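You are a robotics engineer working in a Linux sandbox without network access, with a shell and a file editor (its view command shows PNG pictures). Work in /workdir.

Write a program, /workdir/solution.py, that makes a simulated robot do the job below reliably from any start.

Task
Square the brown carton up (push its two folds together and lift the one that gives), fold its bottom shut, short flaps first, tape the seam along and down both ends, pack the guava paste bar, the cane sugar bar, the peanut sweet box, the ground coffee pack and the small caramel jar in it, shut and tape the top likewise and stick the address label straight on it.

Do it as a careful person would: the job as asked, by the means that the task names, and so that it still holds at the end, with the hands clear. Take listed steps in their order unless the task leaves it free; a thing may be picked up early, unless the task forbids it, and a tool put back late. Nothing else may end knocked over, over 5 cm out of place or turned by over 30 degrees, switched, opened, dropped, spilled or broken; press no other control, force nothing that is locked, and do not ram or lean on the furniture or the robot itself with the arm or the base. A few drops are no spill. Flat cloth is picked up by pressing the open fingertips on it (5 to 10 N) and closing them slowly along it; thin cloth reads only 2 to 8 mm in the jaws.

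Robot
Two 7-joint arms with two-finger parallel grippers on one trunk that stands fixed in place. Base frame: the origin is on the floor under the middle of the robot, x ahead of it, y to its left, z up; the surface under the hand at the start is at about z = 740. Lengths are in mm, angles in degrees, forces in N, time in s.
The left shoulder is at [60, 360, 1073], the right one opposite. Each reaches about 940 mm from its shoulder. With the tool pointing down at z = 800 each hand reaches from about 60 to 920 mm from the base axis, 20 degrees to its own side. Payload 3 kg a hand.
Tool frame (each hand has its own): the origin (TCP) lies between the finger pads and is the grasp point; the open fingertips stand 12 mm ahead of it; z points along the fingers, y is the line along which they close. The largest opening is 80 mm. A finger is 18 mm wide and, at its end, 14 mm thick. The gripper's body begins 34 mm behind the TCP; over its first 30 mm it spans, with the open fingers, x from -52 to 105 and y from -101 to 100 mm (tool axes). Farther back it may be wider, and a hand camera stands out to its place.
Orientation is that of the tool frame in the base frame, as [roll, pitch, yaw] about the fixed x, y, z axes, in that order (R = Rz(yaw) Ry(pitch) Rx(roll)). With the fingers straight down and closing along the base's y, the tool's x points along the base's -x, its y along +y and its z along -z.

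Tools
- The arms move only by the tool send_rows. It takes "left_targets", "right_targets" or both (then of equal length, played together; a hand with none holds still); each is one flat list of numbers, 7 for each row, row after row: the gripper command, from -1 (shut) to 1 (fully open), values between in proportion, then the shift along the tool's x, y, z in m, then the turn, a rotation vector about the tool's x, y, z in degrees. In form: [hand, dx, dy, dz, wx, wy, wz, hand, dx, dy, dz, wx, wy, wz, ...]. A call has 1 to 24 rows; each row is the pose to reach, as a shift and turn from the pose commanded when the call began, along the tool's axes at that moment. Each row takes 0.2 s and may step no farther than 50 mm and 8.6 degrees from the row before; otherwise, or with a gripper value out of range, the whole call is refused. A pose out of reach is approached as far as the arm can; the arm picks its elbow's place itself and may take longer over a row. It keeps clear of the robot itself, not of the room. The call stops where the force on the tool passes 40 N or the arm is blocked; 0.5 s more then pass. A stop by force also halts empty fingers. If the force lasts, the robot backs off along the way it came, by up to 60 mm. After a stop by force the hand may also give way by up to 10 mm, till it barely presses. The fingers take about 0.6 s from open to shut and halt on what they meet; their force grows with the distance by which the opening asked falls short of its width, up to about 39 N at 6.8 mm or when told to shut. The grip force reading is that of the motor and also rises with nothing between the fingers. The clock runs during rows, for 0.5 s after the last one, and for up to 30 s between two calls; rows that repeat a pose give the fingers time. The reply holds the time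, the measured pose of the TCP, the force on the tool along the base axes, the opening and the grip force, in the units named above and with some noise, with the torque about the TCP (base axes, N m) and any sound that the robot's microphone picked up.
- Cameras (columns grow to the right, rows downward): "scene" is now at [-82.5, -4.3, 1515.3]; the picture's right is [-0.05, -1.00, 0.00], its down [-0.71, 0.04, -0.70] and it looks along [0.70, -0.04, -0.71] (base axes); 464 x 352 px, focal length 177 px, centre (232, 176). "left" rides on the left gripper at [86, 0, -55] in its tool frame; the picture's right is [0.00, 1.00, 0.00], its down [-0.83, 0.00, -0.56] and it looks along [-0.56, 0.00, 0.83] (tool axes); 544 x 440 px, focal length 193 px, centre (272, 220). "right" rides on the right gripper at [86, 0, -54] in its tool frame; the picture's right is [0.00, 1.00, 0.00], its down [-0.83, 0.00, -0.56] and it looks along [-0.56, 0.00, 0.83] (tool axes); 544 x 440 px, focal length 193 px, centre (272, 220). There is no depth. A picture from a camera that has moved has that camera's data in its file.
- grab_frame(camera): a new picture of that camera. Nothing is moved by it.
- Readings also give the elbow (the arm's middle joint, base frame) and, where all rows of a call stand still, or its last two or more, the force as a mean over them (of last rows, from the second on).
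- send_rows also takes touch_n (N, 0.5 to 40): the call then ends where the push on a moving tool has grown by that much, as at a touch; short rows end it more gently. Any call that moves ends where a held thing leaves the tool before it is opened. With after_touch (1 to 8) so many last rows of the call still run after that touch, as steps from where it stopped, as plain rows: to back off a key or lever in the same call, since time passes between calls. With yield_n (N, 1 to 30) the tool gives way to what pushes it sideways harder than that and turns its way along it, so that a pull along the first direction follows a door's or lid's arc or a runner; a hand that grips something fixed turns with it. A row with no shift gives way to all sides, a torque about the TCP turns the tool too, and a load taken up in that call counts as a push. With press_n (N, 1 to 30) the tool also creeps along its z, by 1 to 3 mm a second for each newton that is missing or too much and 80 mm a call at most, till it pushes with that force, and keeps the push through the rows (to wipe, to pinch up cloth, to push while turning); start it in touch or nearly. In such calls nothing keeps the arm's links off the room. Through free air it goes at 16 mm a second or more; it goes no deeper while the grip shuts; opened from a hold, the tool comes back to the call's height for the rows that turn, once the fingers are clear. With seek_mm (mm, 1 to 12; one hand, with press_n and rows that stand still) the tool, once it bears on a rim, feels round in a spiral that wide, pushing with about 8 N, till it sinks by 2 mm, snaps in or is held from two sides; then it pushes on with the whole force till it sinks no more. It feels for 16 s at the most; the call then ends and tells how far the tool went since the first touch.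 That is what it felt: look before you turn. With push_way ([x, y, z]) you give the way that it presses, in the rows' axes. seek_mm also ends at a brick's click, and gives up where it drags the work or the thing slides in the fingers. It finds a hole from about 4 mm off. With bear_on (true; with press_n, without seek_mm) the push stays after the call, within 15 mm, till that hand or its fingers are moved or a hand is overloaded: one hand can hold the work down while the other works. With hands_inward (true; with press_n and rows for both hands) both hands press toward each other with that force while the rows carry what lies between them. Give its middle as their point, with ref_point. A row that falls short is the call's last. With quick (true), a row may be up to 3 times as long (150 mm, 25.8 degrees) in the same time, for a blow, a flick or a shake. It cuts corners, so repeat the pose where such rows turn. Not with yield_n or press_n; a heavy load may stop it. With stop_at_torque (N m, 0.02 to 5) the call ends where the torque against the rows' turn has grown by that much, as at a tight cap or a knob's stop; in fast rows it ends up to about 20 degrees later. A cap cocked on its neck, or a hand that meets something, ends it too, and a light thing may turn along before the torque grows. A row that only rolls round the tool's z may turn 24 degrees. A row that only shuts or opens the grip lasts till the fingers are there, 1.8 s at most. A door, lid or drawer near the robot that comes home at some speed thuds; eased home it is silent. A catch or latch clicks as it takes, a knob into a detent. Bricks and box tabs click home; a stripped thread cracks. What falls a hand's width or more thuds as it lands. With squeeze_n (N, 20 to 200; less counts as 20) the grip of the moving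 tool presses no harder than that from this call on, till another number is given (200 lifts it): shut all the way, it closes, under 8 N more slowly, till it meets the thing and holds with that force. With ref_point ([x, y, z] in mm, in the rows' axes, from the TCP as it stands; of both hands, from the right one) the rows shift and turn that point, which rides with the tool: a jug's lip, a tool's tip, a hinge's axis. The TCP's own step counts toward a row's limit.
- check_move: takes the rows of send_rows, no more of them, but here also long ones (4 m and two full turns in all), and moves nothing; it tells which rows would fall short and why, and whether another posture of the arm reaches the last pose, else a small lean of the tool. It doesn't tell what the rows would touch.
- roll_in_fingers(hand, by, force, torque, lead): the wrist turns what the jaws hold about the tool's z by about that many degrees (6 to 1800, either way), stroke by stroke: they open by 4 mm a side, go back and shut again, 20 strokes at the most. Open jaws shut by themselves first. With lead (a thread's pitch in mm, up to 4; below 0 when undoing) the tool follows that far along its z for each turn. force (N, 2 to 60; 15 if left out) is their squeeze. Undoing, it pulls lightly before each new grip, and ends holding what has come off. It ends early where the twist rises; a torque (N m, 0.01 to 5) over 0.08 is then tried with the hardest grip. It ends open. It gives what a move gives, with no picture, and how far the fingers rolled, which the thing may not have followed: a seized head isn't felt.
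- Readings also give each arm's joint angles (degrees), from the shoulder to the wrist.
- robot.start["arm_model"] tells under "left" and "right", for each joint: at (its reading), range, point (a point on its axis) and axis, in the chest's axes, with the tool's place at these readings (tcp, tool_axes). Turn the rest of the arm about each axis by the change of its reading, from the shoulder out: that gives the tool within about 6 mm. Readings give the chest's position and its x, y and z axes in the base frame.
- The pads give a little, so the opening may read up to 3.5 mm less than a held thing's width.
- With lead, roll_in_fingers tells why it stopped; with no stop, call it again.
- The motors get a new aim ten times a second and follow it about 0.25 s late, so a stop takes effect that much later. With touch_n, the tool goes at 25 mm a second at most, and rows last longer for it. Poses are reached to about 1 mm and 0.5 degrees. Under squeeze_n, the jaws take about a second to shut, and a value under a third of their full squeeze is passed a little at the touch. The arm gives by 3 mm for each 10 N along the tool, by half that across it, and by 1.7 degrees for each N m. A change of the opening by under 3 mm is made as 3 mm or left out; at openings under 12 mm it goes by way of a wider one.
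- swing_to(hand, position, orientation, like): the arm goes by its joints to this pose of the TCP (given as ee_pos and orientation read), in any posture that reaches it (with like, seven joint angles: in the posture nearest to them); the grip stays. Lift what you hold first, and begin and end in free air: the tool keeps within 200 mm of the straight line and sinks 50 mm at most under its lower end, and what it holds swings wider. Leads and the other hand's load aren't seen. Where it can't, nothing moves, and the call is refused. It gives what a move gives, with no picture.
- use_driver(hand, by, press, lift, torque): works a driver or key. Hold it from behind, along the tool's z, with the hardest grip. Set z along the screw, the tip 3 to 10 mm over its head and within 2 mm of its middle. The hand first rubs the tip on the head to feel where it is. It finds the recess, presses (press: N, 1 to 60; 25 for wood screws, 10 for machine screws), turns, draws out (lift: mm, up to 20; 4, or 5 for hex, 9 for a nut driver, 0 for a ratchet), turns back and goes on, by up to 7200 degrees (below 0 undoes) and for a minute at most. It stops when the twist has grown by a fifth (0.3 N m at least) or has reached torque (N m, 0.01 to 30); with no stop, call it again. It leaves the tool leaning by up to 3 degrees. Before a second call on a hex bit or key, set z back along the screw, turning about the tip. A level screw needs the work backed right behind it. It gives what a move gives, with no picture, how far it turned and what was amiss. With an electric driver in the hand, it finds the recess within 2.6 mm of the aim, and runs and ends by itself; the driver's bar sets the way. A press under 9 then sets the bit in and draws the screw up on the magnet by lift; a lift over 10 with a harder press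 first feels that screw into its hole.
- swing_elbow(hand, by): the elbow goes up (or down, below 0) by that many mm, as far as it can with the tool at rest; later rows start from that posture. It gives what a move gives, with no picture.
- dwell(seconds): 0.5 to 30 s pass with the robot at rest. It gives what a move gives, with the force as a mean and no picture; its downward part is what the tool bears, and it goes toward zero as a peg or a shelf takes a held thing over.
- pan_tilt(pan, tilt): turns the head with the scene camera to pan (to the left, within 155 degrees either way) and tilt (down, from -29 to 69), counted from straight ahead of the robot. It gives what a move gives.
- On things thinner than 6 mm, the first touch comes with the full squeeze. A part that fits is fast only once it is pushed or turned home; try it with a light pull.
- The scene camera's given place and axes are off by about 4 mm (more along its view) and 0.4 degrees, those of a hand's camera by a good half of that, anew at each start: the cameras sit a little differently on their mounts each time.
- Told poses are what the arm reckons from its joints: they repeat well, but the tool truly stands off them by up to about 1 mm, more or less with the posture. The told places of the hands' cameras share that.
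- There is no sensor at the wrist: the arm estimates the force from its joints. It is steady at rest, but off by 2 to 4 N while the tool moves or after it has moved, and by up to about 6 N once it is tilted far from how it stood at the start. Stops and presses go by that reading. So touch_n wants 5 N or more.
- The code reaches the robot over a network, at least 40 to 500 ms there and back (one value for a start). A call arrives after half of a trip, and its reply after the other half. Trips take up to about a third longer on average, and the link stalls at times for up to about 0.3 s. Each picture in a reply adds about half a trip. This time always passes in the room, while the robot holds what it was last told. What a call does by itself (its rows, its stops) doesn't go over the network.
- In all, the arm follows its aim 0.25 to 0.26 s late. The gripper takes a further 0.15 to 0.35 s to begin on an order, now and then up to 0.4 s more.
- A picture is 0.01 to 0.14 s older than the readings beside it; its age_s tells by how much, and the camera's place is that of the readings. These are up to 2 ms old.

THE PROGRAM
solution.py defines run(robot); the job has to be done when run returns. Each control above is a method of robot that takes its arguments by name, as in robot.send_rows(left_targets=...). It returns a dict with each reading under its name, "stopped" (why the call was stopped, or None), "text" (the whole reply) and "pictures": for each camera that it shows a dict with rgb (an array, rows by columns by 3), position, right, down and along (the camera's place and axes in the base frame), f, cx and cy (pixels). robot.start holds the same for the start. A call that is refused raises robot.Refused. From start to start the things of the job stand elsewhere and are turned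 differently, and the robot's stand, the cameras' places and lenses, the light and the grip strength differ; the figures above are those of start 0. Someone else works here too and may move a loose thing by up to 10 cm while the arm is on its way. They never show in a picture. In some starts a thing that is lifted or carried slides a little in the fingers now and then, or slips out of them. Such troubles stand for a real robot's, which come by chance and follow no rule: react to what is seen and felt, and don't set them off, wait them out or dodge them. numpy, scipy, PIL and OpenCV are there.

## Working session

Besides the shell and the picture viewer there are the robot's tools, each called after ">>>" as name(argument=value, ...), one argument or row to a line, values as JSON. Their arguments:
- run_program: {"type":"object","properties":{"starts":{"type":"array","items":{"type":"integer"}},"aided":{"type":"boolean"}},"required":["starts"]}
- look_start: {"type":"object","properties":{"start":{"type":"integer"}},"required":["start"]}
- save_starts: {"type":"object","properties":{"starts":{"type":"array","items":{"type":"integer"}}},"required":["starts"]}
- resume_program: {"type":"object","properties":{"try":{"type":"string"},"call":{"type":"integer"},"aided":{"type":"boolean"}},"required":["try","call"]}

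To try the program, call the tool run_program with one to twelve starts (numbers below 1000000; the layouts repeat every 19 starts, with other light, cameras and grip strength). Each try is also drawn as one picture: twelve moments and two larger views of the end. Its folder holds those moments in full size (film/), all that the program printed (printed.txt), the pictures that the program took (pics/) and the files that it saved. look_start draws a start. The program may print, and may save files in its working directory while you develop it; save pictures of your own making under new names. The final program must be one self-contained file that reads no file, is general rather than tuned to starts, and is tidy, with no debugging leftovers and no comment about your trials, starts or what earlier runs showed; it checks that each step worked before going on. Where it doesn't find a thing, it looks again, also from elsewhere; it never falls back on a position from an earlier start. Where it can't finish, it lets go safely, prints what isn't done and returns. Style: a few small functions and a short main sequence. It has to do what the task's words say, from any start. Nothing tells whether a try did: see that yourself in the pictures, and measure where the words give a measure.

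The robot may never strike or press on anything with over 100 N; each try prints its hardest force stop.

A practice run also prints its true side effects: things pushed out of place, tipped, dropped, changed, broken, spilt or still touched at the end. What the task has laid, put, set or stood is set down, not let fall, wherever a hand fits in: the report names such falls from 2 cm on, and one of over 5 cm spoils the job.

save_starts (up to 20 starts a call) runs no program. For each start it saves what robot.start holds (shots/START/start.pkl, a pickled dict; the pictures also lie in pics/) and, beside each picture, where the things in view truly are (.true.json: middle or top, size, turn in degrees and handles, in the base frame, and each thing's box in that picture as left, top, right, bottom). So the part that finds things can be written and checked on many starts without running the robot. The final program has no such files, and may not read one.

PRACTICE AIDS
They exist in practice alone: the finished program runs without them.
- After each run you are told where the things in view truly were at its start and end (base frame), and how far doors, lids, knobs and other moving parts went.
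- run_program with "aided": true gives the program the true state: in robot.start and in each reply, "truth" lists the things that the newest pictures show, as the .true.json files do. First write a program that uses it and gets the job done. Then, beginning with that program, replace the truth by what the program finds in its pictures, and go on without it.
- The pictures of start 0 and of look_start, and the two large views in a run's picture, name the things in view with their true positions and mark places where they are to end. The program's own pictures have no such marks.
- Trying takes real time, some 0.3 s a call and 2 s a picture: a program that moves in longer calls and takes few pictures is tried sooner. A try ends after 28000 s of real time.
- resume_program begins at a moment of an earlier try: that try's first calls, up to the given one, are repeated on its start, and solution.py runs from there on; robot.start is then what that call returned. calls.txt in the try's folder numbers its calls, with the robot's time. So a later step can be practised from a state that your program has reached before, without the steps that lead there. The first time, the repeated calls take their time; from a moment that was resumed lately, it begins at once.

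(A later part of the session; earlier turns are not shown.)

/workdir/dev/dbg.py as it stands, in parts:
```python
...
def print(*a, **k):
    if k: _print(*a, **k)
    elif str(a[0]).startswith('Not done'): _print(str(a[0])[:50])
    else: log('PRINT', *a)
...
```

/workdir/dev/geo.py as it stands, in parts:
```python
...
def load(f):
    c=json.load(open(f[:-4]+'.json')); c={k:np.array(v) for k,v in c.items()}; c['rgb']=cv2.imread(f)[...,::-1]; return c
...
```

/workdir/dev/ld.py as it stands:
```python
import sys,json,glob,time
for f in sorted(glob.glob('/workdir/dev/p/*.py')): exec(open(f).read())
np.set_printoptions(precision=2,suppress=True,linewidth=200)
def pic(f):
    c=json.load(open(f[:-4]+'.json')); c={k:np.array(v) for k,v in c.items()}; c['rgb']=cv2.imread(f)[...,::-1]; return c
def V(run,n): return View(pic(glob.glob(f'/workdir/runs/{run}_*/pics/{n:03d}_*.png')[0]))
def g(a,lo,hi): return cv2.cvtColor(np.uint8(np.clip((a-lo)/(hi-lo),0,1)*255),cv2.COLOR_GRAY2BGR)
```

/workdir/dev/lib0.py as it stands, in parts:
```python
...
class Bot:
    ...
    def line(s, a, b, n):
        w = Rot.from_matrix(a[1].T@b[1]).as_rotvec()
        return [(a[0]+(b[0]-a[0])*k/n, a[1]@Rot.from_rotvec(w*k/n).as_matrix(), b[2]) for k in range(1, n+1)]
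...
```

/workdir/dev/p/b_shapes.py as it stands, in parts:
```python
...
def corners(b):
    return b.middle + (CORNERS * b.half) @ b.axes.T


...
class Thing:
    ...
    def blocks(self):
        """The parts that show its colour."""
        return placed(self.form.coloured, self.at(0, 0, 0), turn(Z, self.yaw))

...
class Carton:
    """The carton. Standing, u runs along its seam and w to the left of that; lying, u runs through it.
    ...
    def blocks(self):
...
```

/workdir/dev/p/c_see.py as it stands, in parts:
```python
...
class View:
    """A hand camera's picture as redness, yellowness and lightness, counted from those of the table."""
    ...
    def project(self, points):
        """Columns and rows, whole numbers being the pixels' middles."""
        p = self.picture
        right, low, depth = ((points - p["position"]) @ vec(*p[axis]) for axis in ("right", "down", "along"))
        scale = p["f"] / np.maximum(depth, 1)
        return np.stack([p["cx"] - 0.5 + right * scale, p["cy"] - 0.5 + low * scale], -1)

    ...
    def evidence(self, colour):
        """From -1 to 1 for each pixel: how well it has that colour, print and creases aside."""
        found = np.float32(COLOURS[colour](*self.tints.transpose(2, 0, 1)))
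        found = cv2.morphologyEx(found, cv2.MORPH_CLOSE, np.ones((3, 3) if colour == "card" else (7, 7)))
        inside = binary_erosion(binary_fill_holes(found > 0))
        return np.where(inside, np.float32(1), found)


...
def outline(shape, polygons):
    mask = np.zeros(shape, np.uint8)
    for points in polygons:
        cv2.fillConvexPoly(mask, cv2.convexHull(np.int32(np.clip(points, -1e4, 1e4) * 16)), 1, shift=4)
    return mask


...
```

>>> run_program(
  starts=[114,115,116,117,118,119],
  aided=true,
)

```text
start 114: the program ran to its end; ended at 1281 s after 676 calls; force stops 1, the hardest at 40 N; side effects: yard tape gun on the floor; picture: runs/121_start114/film.png
truly, at the start (base frame, mm): guava paste bar middle [575.0, 258.0, 756.0], turned -54.0 degrees; brown carton inside top [665.0, 75.0, 828.0], turned -90.0 degrees; cane sugar bar middle [755.0, 309.0, 754.0], turned -83.0 degrees; peanut sweet box middle [847.0, 295.0, 757.0], turned 52.0 degrees; ground coffee pack middle [794.0, 488.0, 759.0], turned 75.0 degrees; small caramel jar middle [665.0, 386.0, 770.0], turned -84.0 degrees; address label middle [695.0, -485.0, 815.0], turned -90.0 degrees; brown carton back wall middle [710.0, -95.0, 752.0], turned to 178.0 degrees (shut 90.0, open 0.0); brown carton back bottom flap middle [616.0, -95.0, 752.0], turned to 0.0 degrees (shut 90.0, open 0.0); brown carton right bottom flap middle [620.0, -130.0, 745.0], turned to -0.0 degrees (shut 90.0, open 0.0); brown carton back top flap middle [804.0, -95.0, 752.0], turned to 0.0 degrees (shut 90.0, open 0.0); red tape gun middle [724.0, -316.0, 769.0], turned 2.0 degrees; brown carton front bottom flap middle [616.0, 75.0, 742.0], turned to 0.0 degrees (shut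 90.0, open 0.0); brown carton left wall middle [710.0, 110.0, 749.0], turned to 2.0 degrees (shut 90.0, open 0.0); brown carton front top flap middle [804.0, 75.0, 742.0], turned to 0.0 degrees (shut 90.0, open 0.0); brown carton left bottom flap middle [620.0, 110.0, 749.0], turned to 0.0 degrees (shut 90.0, open 0.0)
truly, at the end (base frame, mm): brown carton middle [565.0, -85.0, 792.0], turned 135.0 degrees; guava paste bar middle [673.0, -85.0, 763.0], turned -137.0 degrees; ground coffee pack middle [649.0, -2.0, 796.0], turned 45.0 degrees; small caramel jar middle [591.0, -58.0, 773.0], turned 141.0 degrees; address label middle [695.0, -485.0, 815.0], turned -90.0 degrees; brown carton front top flap middle [589.0, -61.0, 870.0], turned to 51.6 degrees (shut 90.0, open 0.0); brown carton left top flap middle [682.0, -78.0, 841.0], turned to 87.5 degrees (shut 90.0, open 0.0); label feeder middle [721.0, -485.0, 777.0], turned -90.0 degrees; brown carton back top flap middle [669.0, 22.0, 878.0], turned to 35.2 degrees (shut 90.0, open 0.0); brown carton left wall middle [713.0, -108.0, 792.0], turned to 89.8 degrees (shut 90.0, open 0.0); brown carton right top flap middle [570.0, 33.0, 841.0], turned to 87.3 degrees (shut 90.0, open 0.0); brown carton right wall middle [539.0, 63.0, 792.0], turned to 89.8 degrees (shut 90.0, open 0.0); brown carton back wall middle [687.0, 39.0, 792.0], turned to 90.2 degrees (shut 90.0, open 0.0)
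truly, parts that move: brown carton back wall turns from 90 (shut) to 0 (open) degrees: 178 at the start, 45 to 178 on the way, 90.2 at the end; brown carton back bottom flap turns from 90 (shut) to 0 (open) degrees: 0 at the start, -90.2 to 90.3 on the way, 90 at the end; brown carton right bottom flap turns from 90 (shut) to 0 (open) degrees: -0 at the start, -0 to 125 on the way, 89.7 at the end; brown carton back top flap turns from 90 (shut) to 0 (open) degrees: 0 at the start, -108.9 to 89.5 on the way, 35.2 at the end; brown carton front bottom flap turns from 90 (shut) to 0 (open) degrees: 0 at the start, -110.1 to 90.3 on the way, 90 at the end; brown carton left wall turns from 90 (shut) to 0 (open) degrees: 2 at the start, 2 to 135 on the way, 89.8 at the end; brown carton front top flap turns from 90 (shut) to 0 (open) degrees: 0 at the start, -89.4 to 90 on the way, 51.6 at the end; brown carton left bottom flap turns from 90 (shut) to 0 (open) degrees: 0 at the start, 0 to 124.3 on the way, 89.7 at the end
Not done: tape the top; lay the label on it; press

start 115: the program ran to its end; ended at 945 s after 500 calls; force stops 0; side effects: gift caramel is still touched; picture: runs/121_start115/film.png
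truly, at the start (base frame, mm): brown carton middle [677.0, 43.0, 742.0], turned -84.0 degrees; guava paste bar middle [700.0, 299.0, 756.0], turned 13.0 degrees; brown carton inside top [632.0, 38.0, 828.0], turned -84.0 degrees; cane sugar bar middle [581.0, 307.0, 754.0], turned 30.0 degrees; peanut sweet box middle [703.0, 540.0, 757.0], turned 98.0 degrees; ground coffee pack middle [857.0, 242.0, 759.0], turned 94.0 degrees; small caramel jar middle [581.0, 513.0, 770.0], turned -90.0 degrees; address label middle [728.0, -510.0, 815.0], turned -105.0 degrees; brown carton back bottom flap middle [600.0, -136.0, 752.0], turned to 0.0 degrees (shut 90.0, open 0.0); brown carton front bottom flap middle [583.0, 33.0, 742.0], turned to 0.0 degrees (shut 90.0, open 0.0); brown carton left bottom flap middle [584.0, 69.0, 749.0], turned to 0.0 degrees (shut 90.0, open 0.0); brown carton back wall middle [694.0, -127.0, 752.0], turned to 178.0 degrees (shut 90.0, open 0.0); brown carton left wall middle [673.0, 77.0, 749.0], turned to 2.0 degrees (shut 90.0, open 0.0); brown carton back top flap middle [787.0, -117.0, 752.0], turned to 0.0 degrees (shut 90.0, open 0.0); brown carton front top flap middle [770.0, 52.0, 742.0], turned to 0.0 degrees (shut 90.0, open 0.0); brown carton left top flap middle [763.0, 86.0, 749.0], turned to 0.0 degrees (shut 90.0, open 0.0)
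truly, at the end (base frame, mm): brown carton middle [565.0, -85.0, 792.0], turned 135.0 degrees; guava paste bar middle [679.0, -95.0, 763.0], turned 44.0 degrees; brown carton inside top [626.0, -23.0, 748.0], turned 135.0 degrees; cane sugar bar middle [561.0, 23.0, 761.0], turned 45.0 degrees; peanut sweet box middle [646.0, -4.0, 761.0], turned -135.0 degrees; ground coffee pack middle [647.0, -4.0, 797.0], turned -135.0 degrees; small caramel jar middle [629.0, 331.0, 1175.0], turned -92.0 degrees; address label middle [728.0, -510.0, 815.0], turned -105.0 degrees; brown carton front top flap middle [544.0, -107.0, 874.0], turned to -44.7 degrees (shut 90.0, open 0.0); brown carton left top flap middle [736.0, -132.0, 867.0], turned to -50.0 degrees (shut 90.0, open 0.0); brown carton left wall middle [713.0, -109.0, 792.0], turned to 89.8 degrees (shut 90.0, open 0.0); red tape gun middle [804.0, -306.0, 769.0], turned -6.0 degrees; label feeder middle [754.0, -517.0, 777.0], turned -105.0 degrees; brown carton right top flap middle [516.0, 86.0, 867.0], turned to -50.4 degrees (shut 90.0, open 0.0); brown carton back top flap middle [712.0, 64.0, 868.0], turned to -54.9 degrees (shut 90.0, open 0.0); brown carton left bottom flap middle [682.0, -79.0, 745.0], turned to 89.8 degrees (shut 90.0, open 0.0)
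truly, parts that move: brown carton back bottom flap turns from 90 (shut) to 0 (open) degrees: 0 at the start, -88.8 to 90.3 on the way, 90 at the end; brown carton front bottom flap turns from 90 (shut) to 0 (open) degrees: 0 at the start, -109.3 to 90.3 on the way, 90 at the end; brown carton left bottom flap turns from 90 (shut) to 0 (open) degrees: 0 at the start, 0 to 127.8 on the way, 89.8 at the end; brown carton back wall turns from 90 (shut) to 0 (open) degrees: 178 at the start, 45 to 178 on the way, 90.2 at the end; brown carton left wall turns from 90 (shut) to 0 (open) degrees: 2 at the start, 2 to 135 on the way, 89.8 at the end; brown carton back top flap turns from 90 (shut) to 0 (open) degrees: 0 at the start, -109.1 to 2.6 on the way, -54.9 at the end; brown carton front top flap turns from 90 (shut) to 0 (open) degrees: 0 at the start, -89 to 1.9 on the way, -44.7 at the end; brown carton left top flap turns from 90 (shut) to 0 (open) degrees: 0 at the start, -99.5 to 0 on the way, -50 at the end
Not done: pack the small caramel jar; fold the sho

start 116: the program ran to its end; ended at 1593 s after 803 calls; force stops 1, the hardest at 47 N; side effects: none; picture: runs/121_start116/film.png
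truly, at the start (base frame, mm): brown carton middle [710.0, -25.0, 742.0], turned -90.0 degrees; guava paste bar middle [610.0, 180.0, 756.0], turned -88.0 degrees; brown carton inside top [665.0, -25.0, 828.0], turned -90.0 degrees; cane sugar bar middle [729.0, 157.0, 754.0], turned 79.0 degrees; peanut sweet box middle [841.0, 340.0, 757.0], turned -168.0 degrees; ground coffee pack middle [698.0, 369.0, 759.0], turned -10.0 degrees; small caramel jar middle [868.0, 136.0, 770.0], turned -170.0 degrees; address label middle [695.0, -585.0, 815.0], turned -90.0 degrees; brown carton back bottom flap middle [616.0, -195.0, 752.0], turned to 0.0 degrees (shut 90.0, open 0.0); brown carton back wall middle [710.0, -195.0, 752.0], turned to 178.0 degrees (shut 90.0, open 0.0); red tape gun middle [724.0, -416.0, 769.0], turned 2.0 degrees; brown carton back top flap middle [804.0, -195.0, 752.0], turned to 0.0 degrees (shut 90.0, open 0.0); brown carton front bottom flap middle [616.0, -25.0, 742.0], turned to 0.0 degrees (shut 90.0, open 0.0); brown carton left bottom flap middle [620.0, 10.0, 749.0], turned to 0.0 degrees (shut 90.0, open 0.0); brown carton left wall middle [710.0, 10.0, 749.0], turned to 2.0 degrees (shut 90.0, open 0.0); brown carton front top flap middle [804.0, -25.0, 742.0], turned to 0.0 degrees (shut 90.0, open 0.0)
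truly, at the end (base frame, mm): brown carton middle [563.0, -84.0, 792.0], turned 137.0 degrees; address label middle [684.0, -36.0, 845.0], turned -41.0 degrees; red tape gun middle [725.0, -397.0, 769.0], turned 1.0 degrees; brown carton left top flap middle [676.0, -73.0, 839.0], turned to 89.7 degrees (shut 90.0, open 0.0); brown carton front top flap middle [592.0, -53.0, 843.0], turned to 89.9 degrees (shut 90.0, open 0.0); brown carton left wall middle [709.0, -102.0, 792.0], turned to 87.9 degrees (shut 90.0, open 0.0); brown carton right top flap middle [563.0, 36.0, 839.0], turned to 89.7 degrees (shut 90.0, open 0.0); brown carton back top flap middle [647.0, 15.0, 843.0], turned to 89.5 degrees (shut 90.0, open 0.0); brown carton right wall middle [531.0, 64.0, 792.0], turned to 87.9 degrees (shut 90.0, open 0.0); brown carton back wall middle [677.0, 47.0, 792.0], turned to 92.1 degrees (shut 90.0, open 0.0); label feeder middle [721.0, -585.0, 777.0], turned -90.0 degrees
truly, parts that move: brown carton back bottom flap turns from 90 (shut) to 0 (open) degrees: 0 at the start, -90 to 90.3 on the way, 90 at the end; brown carton back wall turns from 90 (shut) to 0 (open) degrees: 178 at the start, 45 to 178 on the way, 92.1 at the end; brown carton back top flap turns from 90 (shut) to 0 (open) degrees: 0 at the start, -108.6 to 90.3 on the way, 89.5 at the end; brown carton front bottom flap turns from 90 (shut) to 0 (open) degrees: 0 at the start, -109 to 90.3 on the way, 90 at the end; brown carton left bottom flap turns from 90 (shut) to 0 (open) degrees: 0 at the start, 0 to 126.1 on the way, 89.7 at the end; brown carton left wall turns from 90 (shut) to 0 (open) degrees: 2 at the start, 2 to 135 on the way, 87.9 at the end; brown carton front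 top flap turns from 90 (shut) to 0 (open) degrees: 0 at the start, -89.7 to 90.4 on the way, 89.9 at the end; brown carton left top flap turns from 90 (shut) to 0 (open) degrees: 0 at the start, -100.3 to 127.2 on the way, 89.7 at the end
Not done: press the label on; put the gun back

start 117: the program ran to its end; ended at 1789 s after 908 calls; force stops 0; side effects: none; picture: runs/121_start117/film.png
truly, at the start (base frame, mm): guava paste bar middle [640.0, 247.0, 756.0], turned 70.0 degrees; brown carton inside top [665.0, 25.0, 828.0], turned -90.0 degrees; cane sugar bar middle [889.0, 184.0, 754.0], turned 103.0 degrees; peanut sweet box middle [727.0, 263.0, 757.0], turned 109.0 degrees; ground coffee pack middle [784.0, 404.0, 759.0], turned -85.0 degrees; small caramel jar middle [615.0, 386.0, 770.0], turned -27.0 degrees; address label middle [695.0, -535.0, 815.0], turned -90.0 degrees; brown carton back bottom flap middle [616.0, -145.0, 752.0], turned to 0.0 degrees (shut 90.0, open 0.0); brown carton back wall middle [710.0, -145.0, 752.0], turned to 178.0 degrees (shut 90.0, open 0.0); brown carton back top flap middle [804.0, -145.0, 752.0], turned to 0.0 degrees (shut 90.0, open 0.0); brown carton front bottom flap middle [616.0, 25.0, 742.0], turned to 0.0 degrees (shut 90.0, open 0.0); red tape gun middle [724.0, -366.0, 769.0], turned 2.0 degrees; brown carton left bottom flap middle [620.0, 60.0, 749.0], turned to 0.0 degrees (shut 90.0, open 0.0); brown carton left wall middle [710.0, 60.0, 749.0], turned to 2.0 degrees (shut 90.0, open 0.0); brown carton front top flap middle [804.0, 25.0, 742.0], turned to 0.0 degrees (shut 90.0, open 0.0); brown carton left top flap middle [800.0, 60.0, 749.0], turned to 0.0 degrees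 (shut 90.0, open 0.0)
truly, at the end (base frame, mm): brown carton middle [593.0, -113.0, 792.0], turned 133.0 degrees; address label middle [692.0, -62.0, 858.0], turned 150.0 degrees; brown carton left top flap middle [707.0, -111.0, 839.0], turned to 89.7 degrees (shut 90.0, open 0.0); brown carton front top flap middle [624.0, -84.0, 843.0], turned to 89.9 degrees (shut 90.0, open 0.0); red tape gun middle [726.0, -348.0, 769.0], turned 1.0 degrees; brown carton left wall middle [737.0, -141.0, 792.0], turned to 87.9 degrees (shut 90.0, open 0.0); label feeder middle [721.0, -535.0, 777.0], turned -90.0 degrees; brown carton back top flap middle [684.0, -20.0, 844.0], turned to 89.2 degrees (shut 90.0, open 0.0); brown carton right top flap middle [602.0, 7.0, 839.0], turned to 89.7 degrees (shut 90.0, open 0.0); brown carton right wall middle [571.0, 37.0, 792.0], turned to 87.9 degrees (shut 90.0, open 0.0)
truly, parts that move: brown carton back bottom flap turns from 90 (shut) to 0 (open) degrees: 0 at the start, -91.2 to 90.3 on the way, 90 at the end; brown carton back wall turns from 90 (shut) to 0 (open) degrees: 178 at the start, 45 to 178 on the way, 92.1 at the end; brown carton back top flap turns from 90 (shut) to 0 (open) degrees: 0 at the start, -108.5 to 90.3 on the way, 89.2 at the end; brown carton front bottom flap turns from 90 (shut) to 0 (open) degrees: 0 at the start, -109.7 to 90.3 on the way, 90 at the end; brown carton left bottom flap turns from 90 (shut) to 0 (open) degrees: 0 at the start, 0 to 123.7 on the way, 89.7 at the end; brown carton left wall turns from 90 (shut) to 0 (open) degrees: 2 at the start, 2 to 135 on the way, 87.9 at the end; brown carton front top flap turns from 90 (shut) to 0 (open) degrees: 0 at the start, -89.5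 to 90.4 on the way, 89.9 at the end; brown carton left top flap turns from 90 (shut) to 0 (open) degrees: 0 at the start, -99.4 to 128.7 on the way, 89.7 at the end
Not done: press the label on; put the gun back

start 118: the program ran to its end; ended at 1196 s after 558 calls; force stops 0; side effects: none; picture: runs/121_start118/film.png
truly, at the start (base frame, mm): brown carton middle [710.0, 175.0, 742.0], turned -90.0 degrees; guava paste bar middle [705.0, 369.0, 756.0], turned -170.0 degrees; brown carton inside top [665.0, 175.0, 828.0], turned -90.0 degrees; cane sugar bar middle [699.0, 594.0, 754.0], turned -83.0 degrees; peanut sweet box middle [860.0, 403.0, 757.0], turned -34.0 degrees; ground coffee pack middle [831.0, 554.0, 759.0], turned 152.0 degrees; small caramel jar middle [570.0, 477.0, 770.0], turned -170.0 degrees; address label middle [695.0, -385.0, 815.0], turned -90.0 degrees; brown carton back bottom flap middle [616.0, 5.0, 752.0], turned to 0.0 degrees (shut 90.0, open 0.0); brown carton back wall middle [710.0, 5.0, 752.0], turned to 178.0 degrees (shut 90.0, open 0.0); brown carton right bottom flap middle [620.0, -30.0, 745.0], turned to -0.0 degrees (shut 90.0, open 0.0); brown carton back top flap middle [804.0, 5.0, 752.0], turned to 0.0 degrees (shut 90.0, open 0.0); red tape gun middle [724.0, -216.0, 769.0], turned 2.0 degrees; brown carton front bottom flap middle [616.0, 175.0, 742.0], turned to 0.0 degrees (shut 90.0, open 0.0); brown carton left bottom flap middle [620.0, 210.0, 749.0], turned to 0.0 degrees (shut 90.0, open 0.0); brown carton left wall middle [710.0, 210.0, 749.0], turned to 2.0 degrees (shut 90.0, open 0.0)
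truly, at the end (base frame, mm): brown carton middle [573.0, -19.0, 792.0], turned 137.0 degrees; address label middle [605.0, 18.0, 845.0], turned -133.0 degrees; label feeder middle [721.0, -385.0, 777.0], turned -90.0 degrees; brown carton right top flap middle [574.0, 102.0, 839.0], turned to 89.9 degrees (shut 90.0, open 0.0); brown carton back top flap middle [658.0, 80.0, 843.0], turned to 90.1 degrees (shut 90.0, open 0.0); red tape gun middle [723.0, -217.0, 769.0], turned 1.0 degrees; brown carton right wall middle [542.0, 130.0, 792.0], turned to 87.9 degrees (shut 90.0, open 0.0); brown carton back wall middle [688.0, 112.0, 792.0], turned to 92.1 degrees (shut 90.0, open 0.0); brown carton front top flap middle [603.0, 13.0, 843.0], turned to 90.1 degrees (shut 90.0, open 0.0); brown carton left top flap middle [687.0, -8.0, 839.0], turned to 89.9 degrees (shut 90.0, open 0.0); brown carton right bottom flap middle [574.0, 102.0, 745.0], turned to 89.7 degrees (shut 90.0, open 0.0); brown carton left wall middle [719.0, -37.0, 792.0], turned to 87.9 degrees (shut 90.0, open 0.0)
truly, parts that move: brown carton back bottom flap turns from 90 (shut) to 0 (open) degrees: 0 at the start, -89.9 to 90.3 on the way, 90 at the end; brown carton back wall turns from 90 (shut) to 0 (open) degrees: 178 at the start, 45 to 178 on the way, 92.1 at the end; brown carton right bottom flap turns from 90 (shut) to 0 (open) degrees: -0 at the start, -0 to 124.1 on the way, 89.7 at the end; brown carton back top flap turns from 90 (shut) to 0 (open) degrees: 0 at the start, -108.6 to 90.3 on the way, 90.1 at the end; brown carton front bottom flap turns from 90 (shut) to 0 (open) degrees: 0 at the start, -108.7 to 90.3 on the way, 90 at the end; brown carton left bottom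 flap turns from 90 (shut) to 0 (open) degrees: 0 at the start, 0 to 125.2 on the way, 89.7 at the end; brown carton left wall turns from 90 (shut) to 0 (open) degrees: 2 at the start, 2 to 135 on the way, 87.9 at the end; brown carton left top flap turns from 90 (shut) to 0 (open) degrees: 0 at the start, -99.4 to 122.8 on the way, 89.9 at the end

start 119: the program ran to its end; ended at 1648 s after 764 calls; force stops 1, the hardest at 40 N; side effects: peanut sweet box was let fall 4 cm into its place; picture: runs/121_start119/film.png
truly, at the start (base frame, mm): brown carton middle [708.0, 8.0, 742.0], turned -80.0 degrees; guava paste bar middle [644.0, 219.0, 756.0], turned -94.0 degrees; brown carton inside top [664.0, 0.0, 828.0], turned -80.0 degrees; cane sugar bar middle [749.0, 217.0, 754.0], turned 169.0 degrees; peanut sweet box middle [934.0, 243.0, 757.0], turned -67.0 degrees; ground coffee pack middle [765.0, 371.0, 759.0], turned -84.0 degrees; small caramel jar middle [865.0, 455.0, 770.0], turned -39.0 degrees; address label middle [665.0, -553.0, 815.0], turned -117.0 degrees; brown carton back bottom flap middle [645.0, -176.0, 752.0], turned to 0.0 degrees (shut 90.0, open 0.0); brown carton back wall middle [737.0, -159.0, 752.0], turned to 178.0 degrees (shut 90.0, open 0.0); brown carton front bottom flap middle [615.0, -8.0, 742.0], turned to 0.0 degrees (shut 90.0, open 0.0); brown carton left bottom flap middle [613.0, 27.0, 749.0], turned to 0.0 degrees (shut 90.0, open 0.0); brown carton left wall middle [701.0, 43.0, 749.0], turned to 2.0 degrees (shut 90.0, open 0.0); brown carton back top flap middle [830.0, -143.0, 752.0], turned to 0.0 degrees (shut 90.0, open 0.0); red tape gun middle [766.0, -328.0, 769.0],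 turned -9.0 degrees; brown carton front top flap middle [800.0, 25.0, 742.0], turned to 0.0 degrees (shut 90.0, open 0.0)
truly, at the end (base frame, mm): brown carton middle [567.0, -88.0, 792.0], turned 138.0 degrees; guava paste bar middle [669.0, -90.0, 763.0], turned 45.0 degrees; brown carton inside top [625.0, -24.0, 748.0], turned 138.0 degrees; cane sugar bar middle [558.0, 19.0, 761.0], turned -131.0 degrees; peanut sweet box middle [950.0, 250.0, 757.0], turned -52.0 degrees; ground coffee pack middle [749.0, 369.0, 759.0], turned 180.0 degrees; small caramel jar middle [780.0, 461.0, 770.0], turned -41.0 degrees; address label middle [665.0, -553.0, 815.0], turned -117.0 degrees; brown carton front top flap middle [546.0, -111.0, 874.0], turned to -44.5 degrees (shut 90.0, open 0.0); brown carton left top flap middle [738.0, -124.0, 867.0], turned to -49.2 degrees (shut 90.0, open 0.0); brown carton back top flap middle [702.0, 71.0, 869.0], turned to -53.9 degrees (shut 90.0, open 0.0); brown carton right top flap middle [507.0, 81.0, 867.0], turned to -49.5 degrees (shut 90.0, open 0.0); red tape gun middle [766.0, -328.0, 769.0], turned -10.0 degrees; brown carton left wall middle [713.0, -103.0, 792.0], turned to 87.8 degrees (shut 90.0, open 0.0); label feeder middle [688.0, -565.0, 777.0], turned -117.0 degrees; brown carton right wall middle [532.0, 60.0, 792.0], turned to 87.8 degrees (shut 90.0, open 0.0)
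truly, parts that move: brown carton back bottom flap turns from 90 (shut) to 0 (open) degrees: 0 at the start, -89.9 to 90.3 on the way, 90 at the end; brown carton back wall turns from 90 (shut) to 0 (open) degrees: 178 at the start, 45 to 178 on the way, 92.2 at the end; brown carton front bottom flap turns from 90 (shut) to 0 (open) degrees: 0 at the start, -108.9 to 90.3 on the way, 90.1 at the end; brown carton left bottom flap turns from 90 (shut) to 0 (open) degrees: 0 at the start, 0 to 124 on the way, 89.8 at the end; brown carton left wall turns from 90 (shut) to 0 (open) degrees: 2 at the start, 2 to 88.3 on the way, 87.8 at the end; brown carton back top flap turns from 90 (shut) to 0 (open) degrees: 0 at the start, -108.2 to 1.1 on the way, -53.9 at the end; brown carton front top flap turns from 90 (shut) to 0 (open) degrees: 0 at the start, -89.8 to 1 on the way, -44.5 at the end; brown carton left top flap turns from 90 (shut) to 0 (open) degrees: 0 at the start, -99.6 to 0 on the way, -49.2 at the end
Not done: pack the peanut sweet box; pack the grou
```

```bash
cd /workdir/runs; for s in 114 115 116 117 118 119; do echo == $s; grep "^FAIL" 121_start$s/log.txt | sed -E 's/\(the readings[^@]*//; s/>move>.*//; s/>go>.*//' | cut -c1-220 | uniq -c | head -9; done
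```

```text
== 114
      1 FAIL 4 spread the long bottom flaps Failed the carton does not look as it should @ spread_long_flaps>measure_carton
      2 FAIL 4 spread the long bottom flaps Failed the long flaps do not stay spread @ spread_long_flaps>require
      1 FAIL 17 fold the short top flaps Failed stopped in row 3 (left hand): the force on the tool passed its limit at 40 N @ shut_short_flaps>fold_short_flaps
      1 FAIL 19 tape the top Slipped it slipped out of the fingers @ tape_shut>take_gun
      7 FAIL 19 tape the top Failed not to be seen: tape gun @ tape_shut>lay_out_for_taping>find_gun>find
== 115
      1 FAIL 15 pack the ground coffee pack Slipped it slipped out of the fingers @ pack>swing
      1 FAIL 16 pack the small caramel jar Refused it found no way there; nothing moved @ pack>swing
== 116
      1 FAIL 7 tape the bottom Failed stopped in row 6 (right hand): the force on the tool passed its limit at 47 N @ tape_shut>put_gun_down
      1 FAIL 16 pack the small caramel jar Slipped it slipped out of the fingers @ pack
      2 FAIL 21 press the label on Failed the label is not on the carton @ stick_label>check_label>require
      1 FAIL 21 press the label on Failed the label is not straight @ stick_label>check_label>require
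== 117
      2 FAIL 4 spread the long bottom flaps Failed the long flaps do not stay spread @ spread_long_flaps>require
      1 FAIL 4 spread the long bottom flaps Failed the carton does not look as it should @ spread_long_flaps>measure_carton
      1 FAIL 4 spread the long bottom flaps Failed the long flaps do not stay spread @ spread_long_flaps>require
      2 FAIL 21 press the label on Failed the label is not on the carton @ stick_label>check_label>require
      3 FAIL 21 press the label on Failed the label is not straight @ stick_label>check_label>require
== 118
      1 FAIL 7 tape the bottom Failed the tape has not taken hold @ tape_shut>tape_far_end>require
== 119
      1 FAIL 2 square the carton up Failed stopped in row 7 (right hand): the force on the tool passed its limit at 40 N @ square_up>open_out
      1 FAIL 7 tape the bottom Slipped it slipped out of the fingers @ tape_shut>tape_far_end
      2 FAIL 7 tape the bottom Slipped it slipped out of the fingers @ tape_shut>lay_out_for_taping>find_gun>turn_gun_over
      1 FAIL 12 pack the guava paste bar Failed something is in the way of the fingers @ pack>lift_goods>take>require
      1 FAIL 14 pack the peanut sweet box Failed the fingers have missed @ pack>bring_into_the_open>lift_goods>take>require
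      1 FAIL 14 pack the peanut sweet box Refused it found no way there; nothing moved @ pack>bring_into_the_open>lift_goods>approach>approach>swing
      1 FAIL 14 pack the peanut sweet box Slipped it slipped out of the fingers @ pack>bring_into_the_open>bring_into_the_open>lift_goods>shift
      1 FAIL 14 pack the peanut sweet box Refused it found no way there; nothing moved @ pack>bring_into_the_open>lift_goods>approach>approach>swing
      3 FAIL 14 pack the peanut sweet box Failed a pose was out of reach @ pack>bring_into_the_open>lift_goods>take
```

```bash
cd /workdir/runs; for s in 114 117; do echo == $s; awk '/^STEP 3/,/^STEP 5/' 121_start$s/log.txt | grep -E "^FIT|^FAIL|^PRINT|stopped|leant" | cut -c1-170; done
```

```text
== 114
FIT 80 card 0.98 bottom up 618 -16 -44.3 c83 flaps [-1 2 4 1] | true in [627 -26 921] yaw 135.0 bw [546 -65 876] bbf=-1 lw=80
FIT 89 card 0.91 bottom up 623 -16 -44.3 c86 flaps [0 6 -54 -48] | true in [627 -23 921] yaw 136.0 bw [553 -71 876] bbf=-45 btf=1 fbf=-55 lw=83
FIT 93 card 0.91 bottom up 624 -16 -44.7 c86 flaps [1 8 -54 -48] | true in [627 -23 921] yaw 136.0 bw [553 -71 876] bbf=-45 btf=1 fbf=-55 lw=83
FAIL 4 spread the long bottom flaps Failed the carton does not look as it should @ spread_long_flaps>measure_carton
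PRINT Trouble at 'spread the long bottom flaps': the carton does not look as it should
FIT 108 card 0.91 bottom up 620 -19 -45.1 c86 flaps [0 5 -58 -6] | true in [627 -23 921] yaw 136.0 bw [553 -71 876] bbf=-45 btf=1 fbf=-55 lw=83
FIT 112 card 0.93 bottom up 621 -19 -45.8 c86 flaps [-1 7 -20 -1] | true in [627 -23 921] yaw 136.0 bw [553 -71 876] bbf=-45 btf=1 fbf=-55 lw=83
FIT 120 card 0.91 bottom up 621 -18 -44.7 c87 flaps [-2 6 -58 -48] | true in [624 -23 921] yaw 135.0 bw [551 -72 876] bbf=-47 btf=1 fbf=-58 lw=84
FIT 124 card 0.93 bottom up 622 -19 -45.8 c86 flaps [-1 9 -18 -50] | true in [624 -23 921] yaw 135.0 bw [551 -72 876] bbf=-47 btf=1 fbf=-58 lw=84
FAIL 4 spread the long bottom flaps Failed the long flaps do not stay spread @ spread_long_flaps>require
PRINT Trouble at 'spread the long bottom flaps': the long flaps do not stay spread
FIT 139 card 0.91 bottom up 621 -18 -45.1 c87 flaps [0 6 -59 -49] | true in [624 -23 921] yaw 135.0 bw [551 -72 876] bbf=-47 btf=1 fbf=-58 lw=84
FIT 143 card 0.93 bottom up 622 -17 -45.8 c87 flaps [0 8 -20 -50] | true in [624 -23 921] yaw 135.0 bw [551 -72 876] bbf=-47 btf=1 fbf=-58 lw=84
FIT 151 card 0.91 bottom up 621 -17 -45.5 c88 flaps [0 6 -60 -50] | true in [624 -23 921] yaw 135.0 bw [552 -72 876] bbf=-48 fbf=-60 lw=84
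FIT 155 card 0.93 bottom up 622 -19 -45.8 c86 flaps [-2 10 -18 -52] | true in [624 -23 921] yaw 135.0 bw [552 -72 876] bbf=-48 fbf=-60 lw=84
FAIL 4 spread the long bottom flaps Failed the long flaps do not stay spread @ spread_long_flaps>require
PRINT Trouble at 'spread the long bottom flaps': the long flaps do not stay spread
FIT 170 card 0.91 bottom up 622 -19 -45.1 c86 flaps [-2 8 -60 -50] | true in [624 -23 921] yaw 135.0 bw [552 -72 876] bbf=-48 fbf=-60 lw=84
FIT 174 card 0.94 bottom up 622 -19 -46.2 c87 flaps [-2 10 -18 -50] | true in [624 -23 921] yaw 135.0 bw [552 -72 876] bbf=-48 fbf=-60 lw=84
FIT 182 card 0.91 bottom up 621 -19 -45.3 c87 flaps [-2 8 -62 -51] | true in [623 -23 921] yaw 135.0 bw [551 -72 876] bbf=-50 btf=1 fbf=-61 lw=85
FIT 186 card 0.95 bottom up 621 -19 -44.7 c87 flaps [0 10 -62 -50] | true in [623 -23 921] yaw 135.0 bw [551 -72 876] bbf=-50 btf=1 fbf=-61 lw=85
== 117
FIT 70 card 0.98 bottom up 618 -16 -45.5 c82 flaps [1 2 2 0] | true in [624 -27 921] yaw 135.0 bw [545 -68 876] bbf=-1 lw=81
FIT 79 card 0.90 bottom up 622 -17 -45.8 c87 flaps [1 8 -58 -46] | true in [623 -22 921] yaw 135.0 bw [552 -73 876] bbf=-46 fbf=-56 lw=86
FIT 83 card 0.92 bottom up 622 -18 -45.5 c86 flaps [1 8 -20 -46] | true in [623 -22 921] yaw 135.0 bw [552 -73 876] bbf=-46 fbf=-56 lw=86
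FAIL 4 spread the long bottom flaps Failed the long flaps do not stay spread @ spread_long_flaps>require
PRINT Trouble at 'spread the long bottom flaps': the long flaps do not stay spread
FIT 98 card 0.91 bottom up 622 -17 -45.8 c88 flaps [0 6 -57 -46] | true in [623 -22 921] yaw 135.0 bw [552 -73 876] bbf=-46 fbf=-56 lw=86
FIT 102 card 0.93 bottom up 622 -18 -45.8 c86 flaps [0 10 -19 -46] | true in [623 -22 921] yaw 135.0 bw [552 -73 876] bbf=-46 fbf=-56 lw=86
FIT 110 card 0.91 bottom up 622 -17 -45.8 c87 flaps [1 6 -60 -48] | true in [623 -22 921] yaw 135.0 bw [552 -74 876] bbf=-48 btf=1 fbf=-58 lw=86
FIT 114 card 0.92 bottom up 622 -17 -45.8 c86 flaps [0 10 -18 -49] | true in [623 -22 921] yaw 135.0 bw [552 -74 876] bbf=-48 btf=1 fbf=-58 lw=86
FAIL 4 spread the long bottom flaps Failed the long flaps do not stay spread @ spread_long_flaps>require
PRINT Trouble at 'spread the long bottom flaps': the long flaps do not stay spread
FIT 129 card 0.91 bottom up 622 -18 -45.8 c87 flaps [0 9 -60 -48] | true in [623 -22 921] yaw 135.0 bw [552 -74 876] bbf=-48 btf=1 fbf=-58 lw=86
FIT 133 card 0.93 bottom up 622 -17 -45.8 c86 flaps [0 11 -18 -50] | true in [623 -22 921] yaw 135.0 bw [552 -74 876] bbf=-48 btf=1 fbf=-58 lw=86
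FIT 141 card 0.91 bottom up 621 -16 -45.3 c87 flaps [2 6 -62 -50] | true in [623 -22 921] yaw 135.0 bw [552 -73 876] bbf=-49 btf=1 fbf=-60 lw=86
FIT 145 card 0.90 bottom up 622 -17 -45.3 c86 flaps [2 8 -62 -50] | true in [623 -22 921] yaw 135.0 bw [552 -73 876] bbf=-49 btf=1 fbf=-60 lw=86
FAIL 4 spread the long bottom flaps Failed the carton does not look as it should @ spread_long_flaps>measure_carton
PRINT Trouble at 'spread the long bottom flaps': the carton does not look as it should
FIT 160 card 0.91 bottom up 621 -17 -45.1 c86 flaps [2 6 -63 -50] | true in [623 -22 921] yaw 135.0 bw [552 -73 876] bbf=-49 btf=1 fbf=-60 lw=86
FIT 164 card 0.93 bottom up 622 -18 -45.8 c86 flaps [0 10 -19 -50] | true in [623 -22 921] yaw 135.0 bw [552 -73 876] bbf=-49 btf=1 fbf=-60 lw=86
FIT 172 card 0.91 bottom up 622 -17 -45.5 c87 flaps [1 6 -62 -52] | true in [622 -22 921] yaw 134.0 bw [552 -74 876] bbf=-50 btf=1 fbf=-62 lw=86
FIT 176 card 0.92 bottom up 622 -19 -46.2 c86 flaps [0 10 -18 -51] | true in [622 -22 921] yaw 134.0 bw [552 -74 876] bbf=-50 btf=1 fbf=-62 lw=86
FAIL 4 spread the long bottom flaps Failed the long flaps do not stay spread @ spread_long_flaps>require
PRINT Trouble at 'spread the long bottom flaps': the long flaps do not stay spread
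FIT 191 card 0.90 bottom up 622 -17 -45.8 c87 flaps [0 8 -62 -51] | true in [622 -22 921] yaw 134.0 bw [552 -74 876] bbf=-50 btf=1 fbf=-62 lw=86
FIT 195 card 0.93 bottom up 622 -19 -46.8 c86 flaps [0 11 -18 -51] | true in [622 -22 921] yaw 134.0 bw [552 -74 876] bbf=-50 btf=1 fbf=-62 lw=86
FIT 203 card 0.91 bottom up 621 -17 -45.3 c86 flaps [1 8 -64 -52] | true in [621 -22 921] yaw 134.0 bw [551 -75 876] bbf=-51 btf=1 fbf=-63 lw=86
FIT 207 card 0.92 bottom up 622 -18 -45.3 c86 flaps [0 8 -64 -52] | true in [621 -22 921] yaw 134.0 bw [551 -75 876] bbf=-51 btf=1 fbf=-63 lw=86
```

```bash
cd /workdir/dev; cat > t26.py <<'E'
from ld import *
import pickle
ims=[]
for f in sys.argv[1:]:
    ps,g0,out,tr=pickle.load(open(f,'rb')); row=[]
    for p in ps:
        v=View(p); c=Carton(**out); im=np.ascontiguousarray(p['rgb'][...,::-1])[:v.tints.shape[0]].copy()
        e=g(v.evidence('card'),-1,1)
        m=outline(im.shape[:2],[v.project(corners(b)) for b in c.blocks()])
        for i in (im,e): cv2.drawContours(i,cv2.findContours(m,cv2.RETR_LIST,cv2.CHAIN_APPROX_NONE)[0],-1,(0,255,0),1)
        row+= [im[:,100:444],e[:,100:444]]
    ims.append(np.hstack(row))
h=min(i.shape[1] for i in ims); cv2.imwrite('/tmp/a.png',np.vstack([i[:,:h] for i in ims]))
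E
python3 t26.py ../runs/121_start117/fit079.pkl ../runs/121_start117/fit083.pkl ../runs/121_start114/fit089.pkl
```

```text
(no output)
```

View /tmp/a.png

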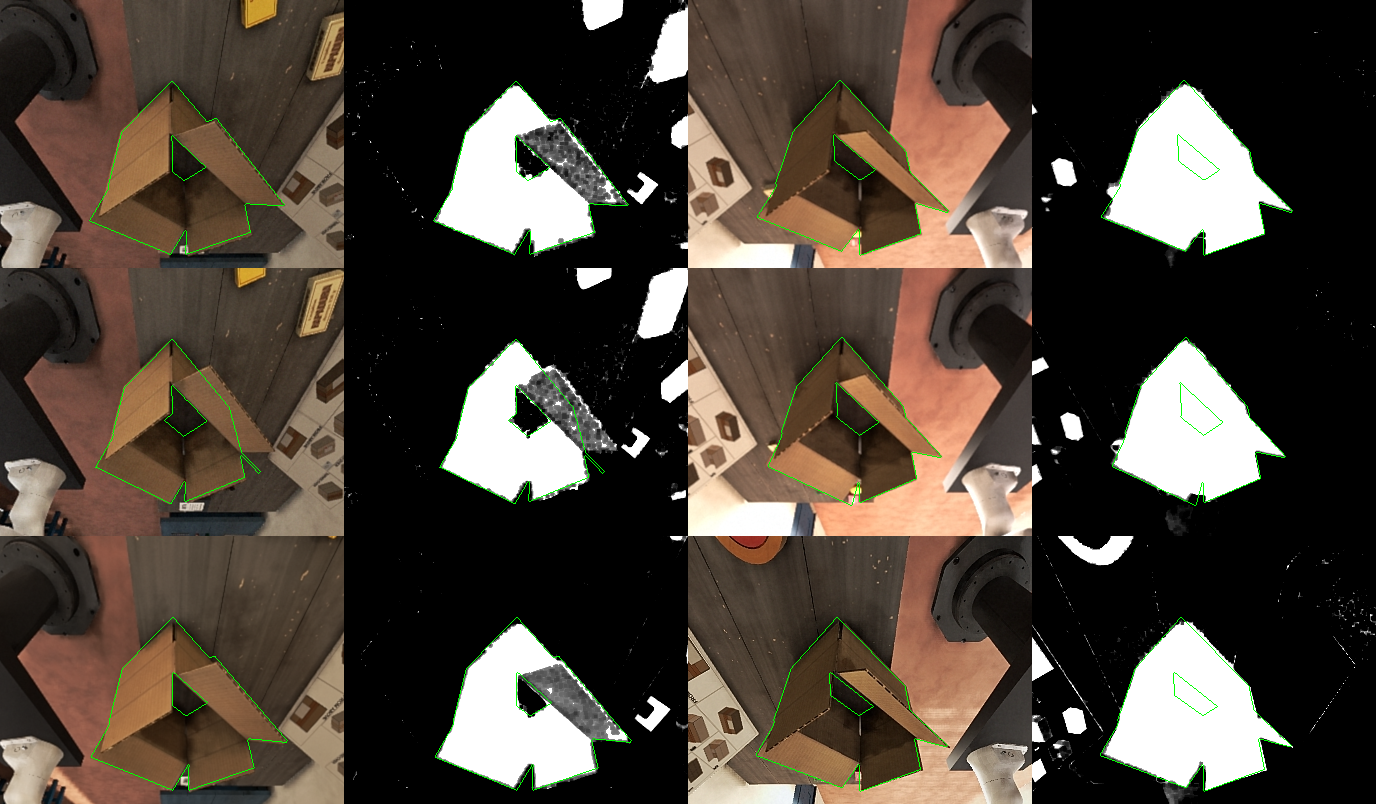

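```bash
cd /workdir/dev; cat > t27.py <<'E'
from ld import *
import pickle,random
random.seed(1)
fs=sorted(glob.glob('/workdir/runs/1[012]*/fit*.pkl')); by={}
for f in fs: by.setdefault(f.split('/')[3],[]).append(f)
I=[];O=[];names=[]
for k,L in by.items():
    for f in L[:14]:
        try: ps,g0,out,tr=pickle.load(open(f,'rb'))
        except Exception: continue
        if out['stance']=='lying' and out['corner']>5: continue
        for p in ps:
            v=View(p); c=Carton(**out); m=outline(v.tints.shape[:2],[v.project(corners(b)) for b in c.blocks()])
            a=v.tints[cv2.erode(m,np.ones((5,5)))>0]; b=v.tints[(cv2.dilate(m,np.ones((41,41)))>0)&(cv2.dilate(m,np.ones((7,7)))==0)]
            if len(a)<500 or len(b)<500: continue
            I.append(a[np.random.randint(len(a),size=400)]); O.append(b[np.random.randint(len(b),size=400)]); names.append(f[14:])
pickle.dump((np.array(I),np.array(O),names),open('/tmp/card.pkl','wb')); print(len(I))
E
python3 t27.py; cat > t28.py <<'E'
import pickle,numpy as np,cv2
I,O,names=pickle.load(open('/tmp/card.pkl','rb'))
def H(A,i,j,r):
    h=np.histogram2d(A[...,j].ravel(),A[...,i].ravel(),bins=300,range=[r[1],r[0]])[0]; return np.uint8(np.clip(np.log1p(h)*45,0,255))[::-1]
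ims=[]
for i,j,r in ((0,1,[(-.3,.6),(-.3,.6)]),):
  for lo,hi in ((-3,-.4),(-.4,0),(0,.3),(.3,3)):
    a=I[(I[...,2]>lo)&(I[...,2]<hi)]; b=O[(O[...,2]>lo)&(O[...,2]<hi)]
    im=np.dstack([H(b,i,j,r),H(a,i,j,r),H(b,i,j,r)]); P=lambda x,y:(int((x+.3)/.9*300),int(300-(y+.3)/.9*300))
    im=np.ascontiguousarray(im); cv2.line(im,P(-.06,.069),P(.6,.3),(0,255,255),1); cv2.line(im,P(-.06,.069),P(-.06,.6),(0,255,255),1)
    cv2.line(im,P(0,-.3),P(0,.6),(90,90,90),1); cv2.line(im,P(-.3,0),P(.6,0),(90,90,90),1); ims.append(im)
cv2.imwrite('/tmp/a.png',cv2.resize(np.hstack(ims),None,fx=1.3,fy=1.3))
E
python3 t28.py
```

```text
995
```

View /tmp/a.png

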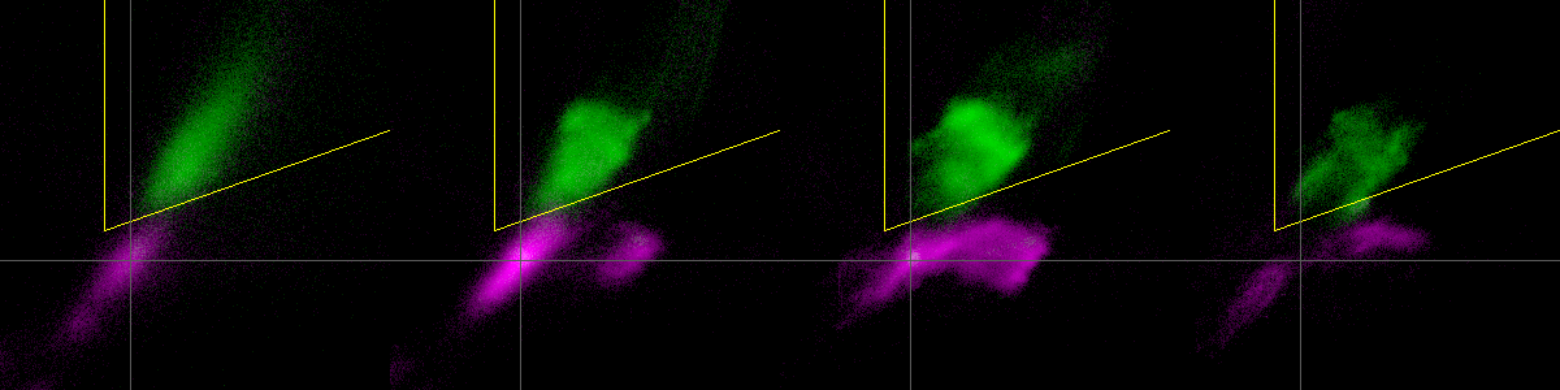

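```bash
cd /workdir/dev; cat > t29.py <<'E'
import pickle,numpy as np,itertools
I,O,names=pickle.load(open('/tmp/card.pkl','rb'))
res=[]
for a,b,c,w in itertools.product((.15,.25,.35,.45),(0,.03,.06,.09,.12),(.06,.07,.08,.09,.1,.11,.12),(.03,)):
    f=lambda A:np.minimum(np.clip((A[...,1]-a*A[...,0]+b*A[...,2]-c)/w,-1,1),np.clip((A[...,0]+.06)/.05,-1,1))
    mi=(1-f(I)).mean(1)/2; mo=(1+f(O)).mean(1)/2
    res.append((np.percentile(mi,99)+np.percentile(mo,97),a,b,c,mi.mean(),np.percentile(mi,99),mi.max(),mo.mean(),np.percentile(mo,97),mo.max()))
for r in sorted(res)[:10]: print(np.round(r,3))
print([np.round(r,3) for r in res if r[1:4]==(.35,0,.09)])
E
python3 t29.py
```

```text
[0.21  0.15  0.    0.08  0.013 0.076 1.    0.042 0.134 0.318]
[0.215 0.25  0.    0.07  0.014 0.076 1.    0.044 0.139 0.324]
[0.219 0.25  0.03  0.07  0.016 0.087 1.    0.042 0.131 0.302]
[0.221 0.15  0.    0.07  0.011 0.066 1.    0.053 0.155 0.358]
[0.228 0.15  0.03  0.07  0.013 0.074 1.    0.053 0.153 0.338]
[0.228 0.15  0.03  0.08  0.015 0.1   1.    0.041 0.129 0.297]
[0.228 0.15  0.    0.09  0.017 0.106 1.    0.035 0.123 0.274]
[0.231 0.35  0.03  0.06  0.016 0.089 1.    0.046 0.142 0.309]
[0.236 0.25  0.    0.08  0.017 0.11  1.    0.037 0.127 0.28 ]
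[0.236 0.25  0.03  0.06  0.013 0.073 1.    0.055 0.163 0.345]
[array([0.316, 0.35 , 0.   , 0.09 , 0.032, 0.209, 1.   , 0.03 , 0.107,
       0.238])]
```

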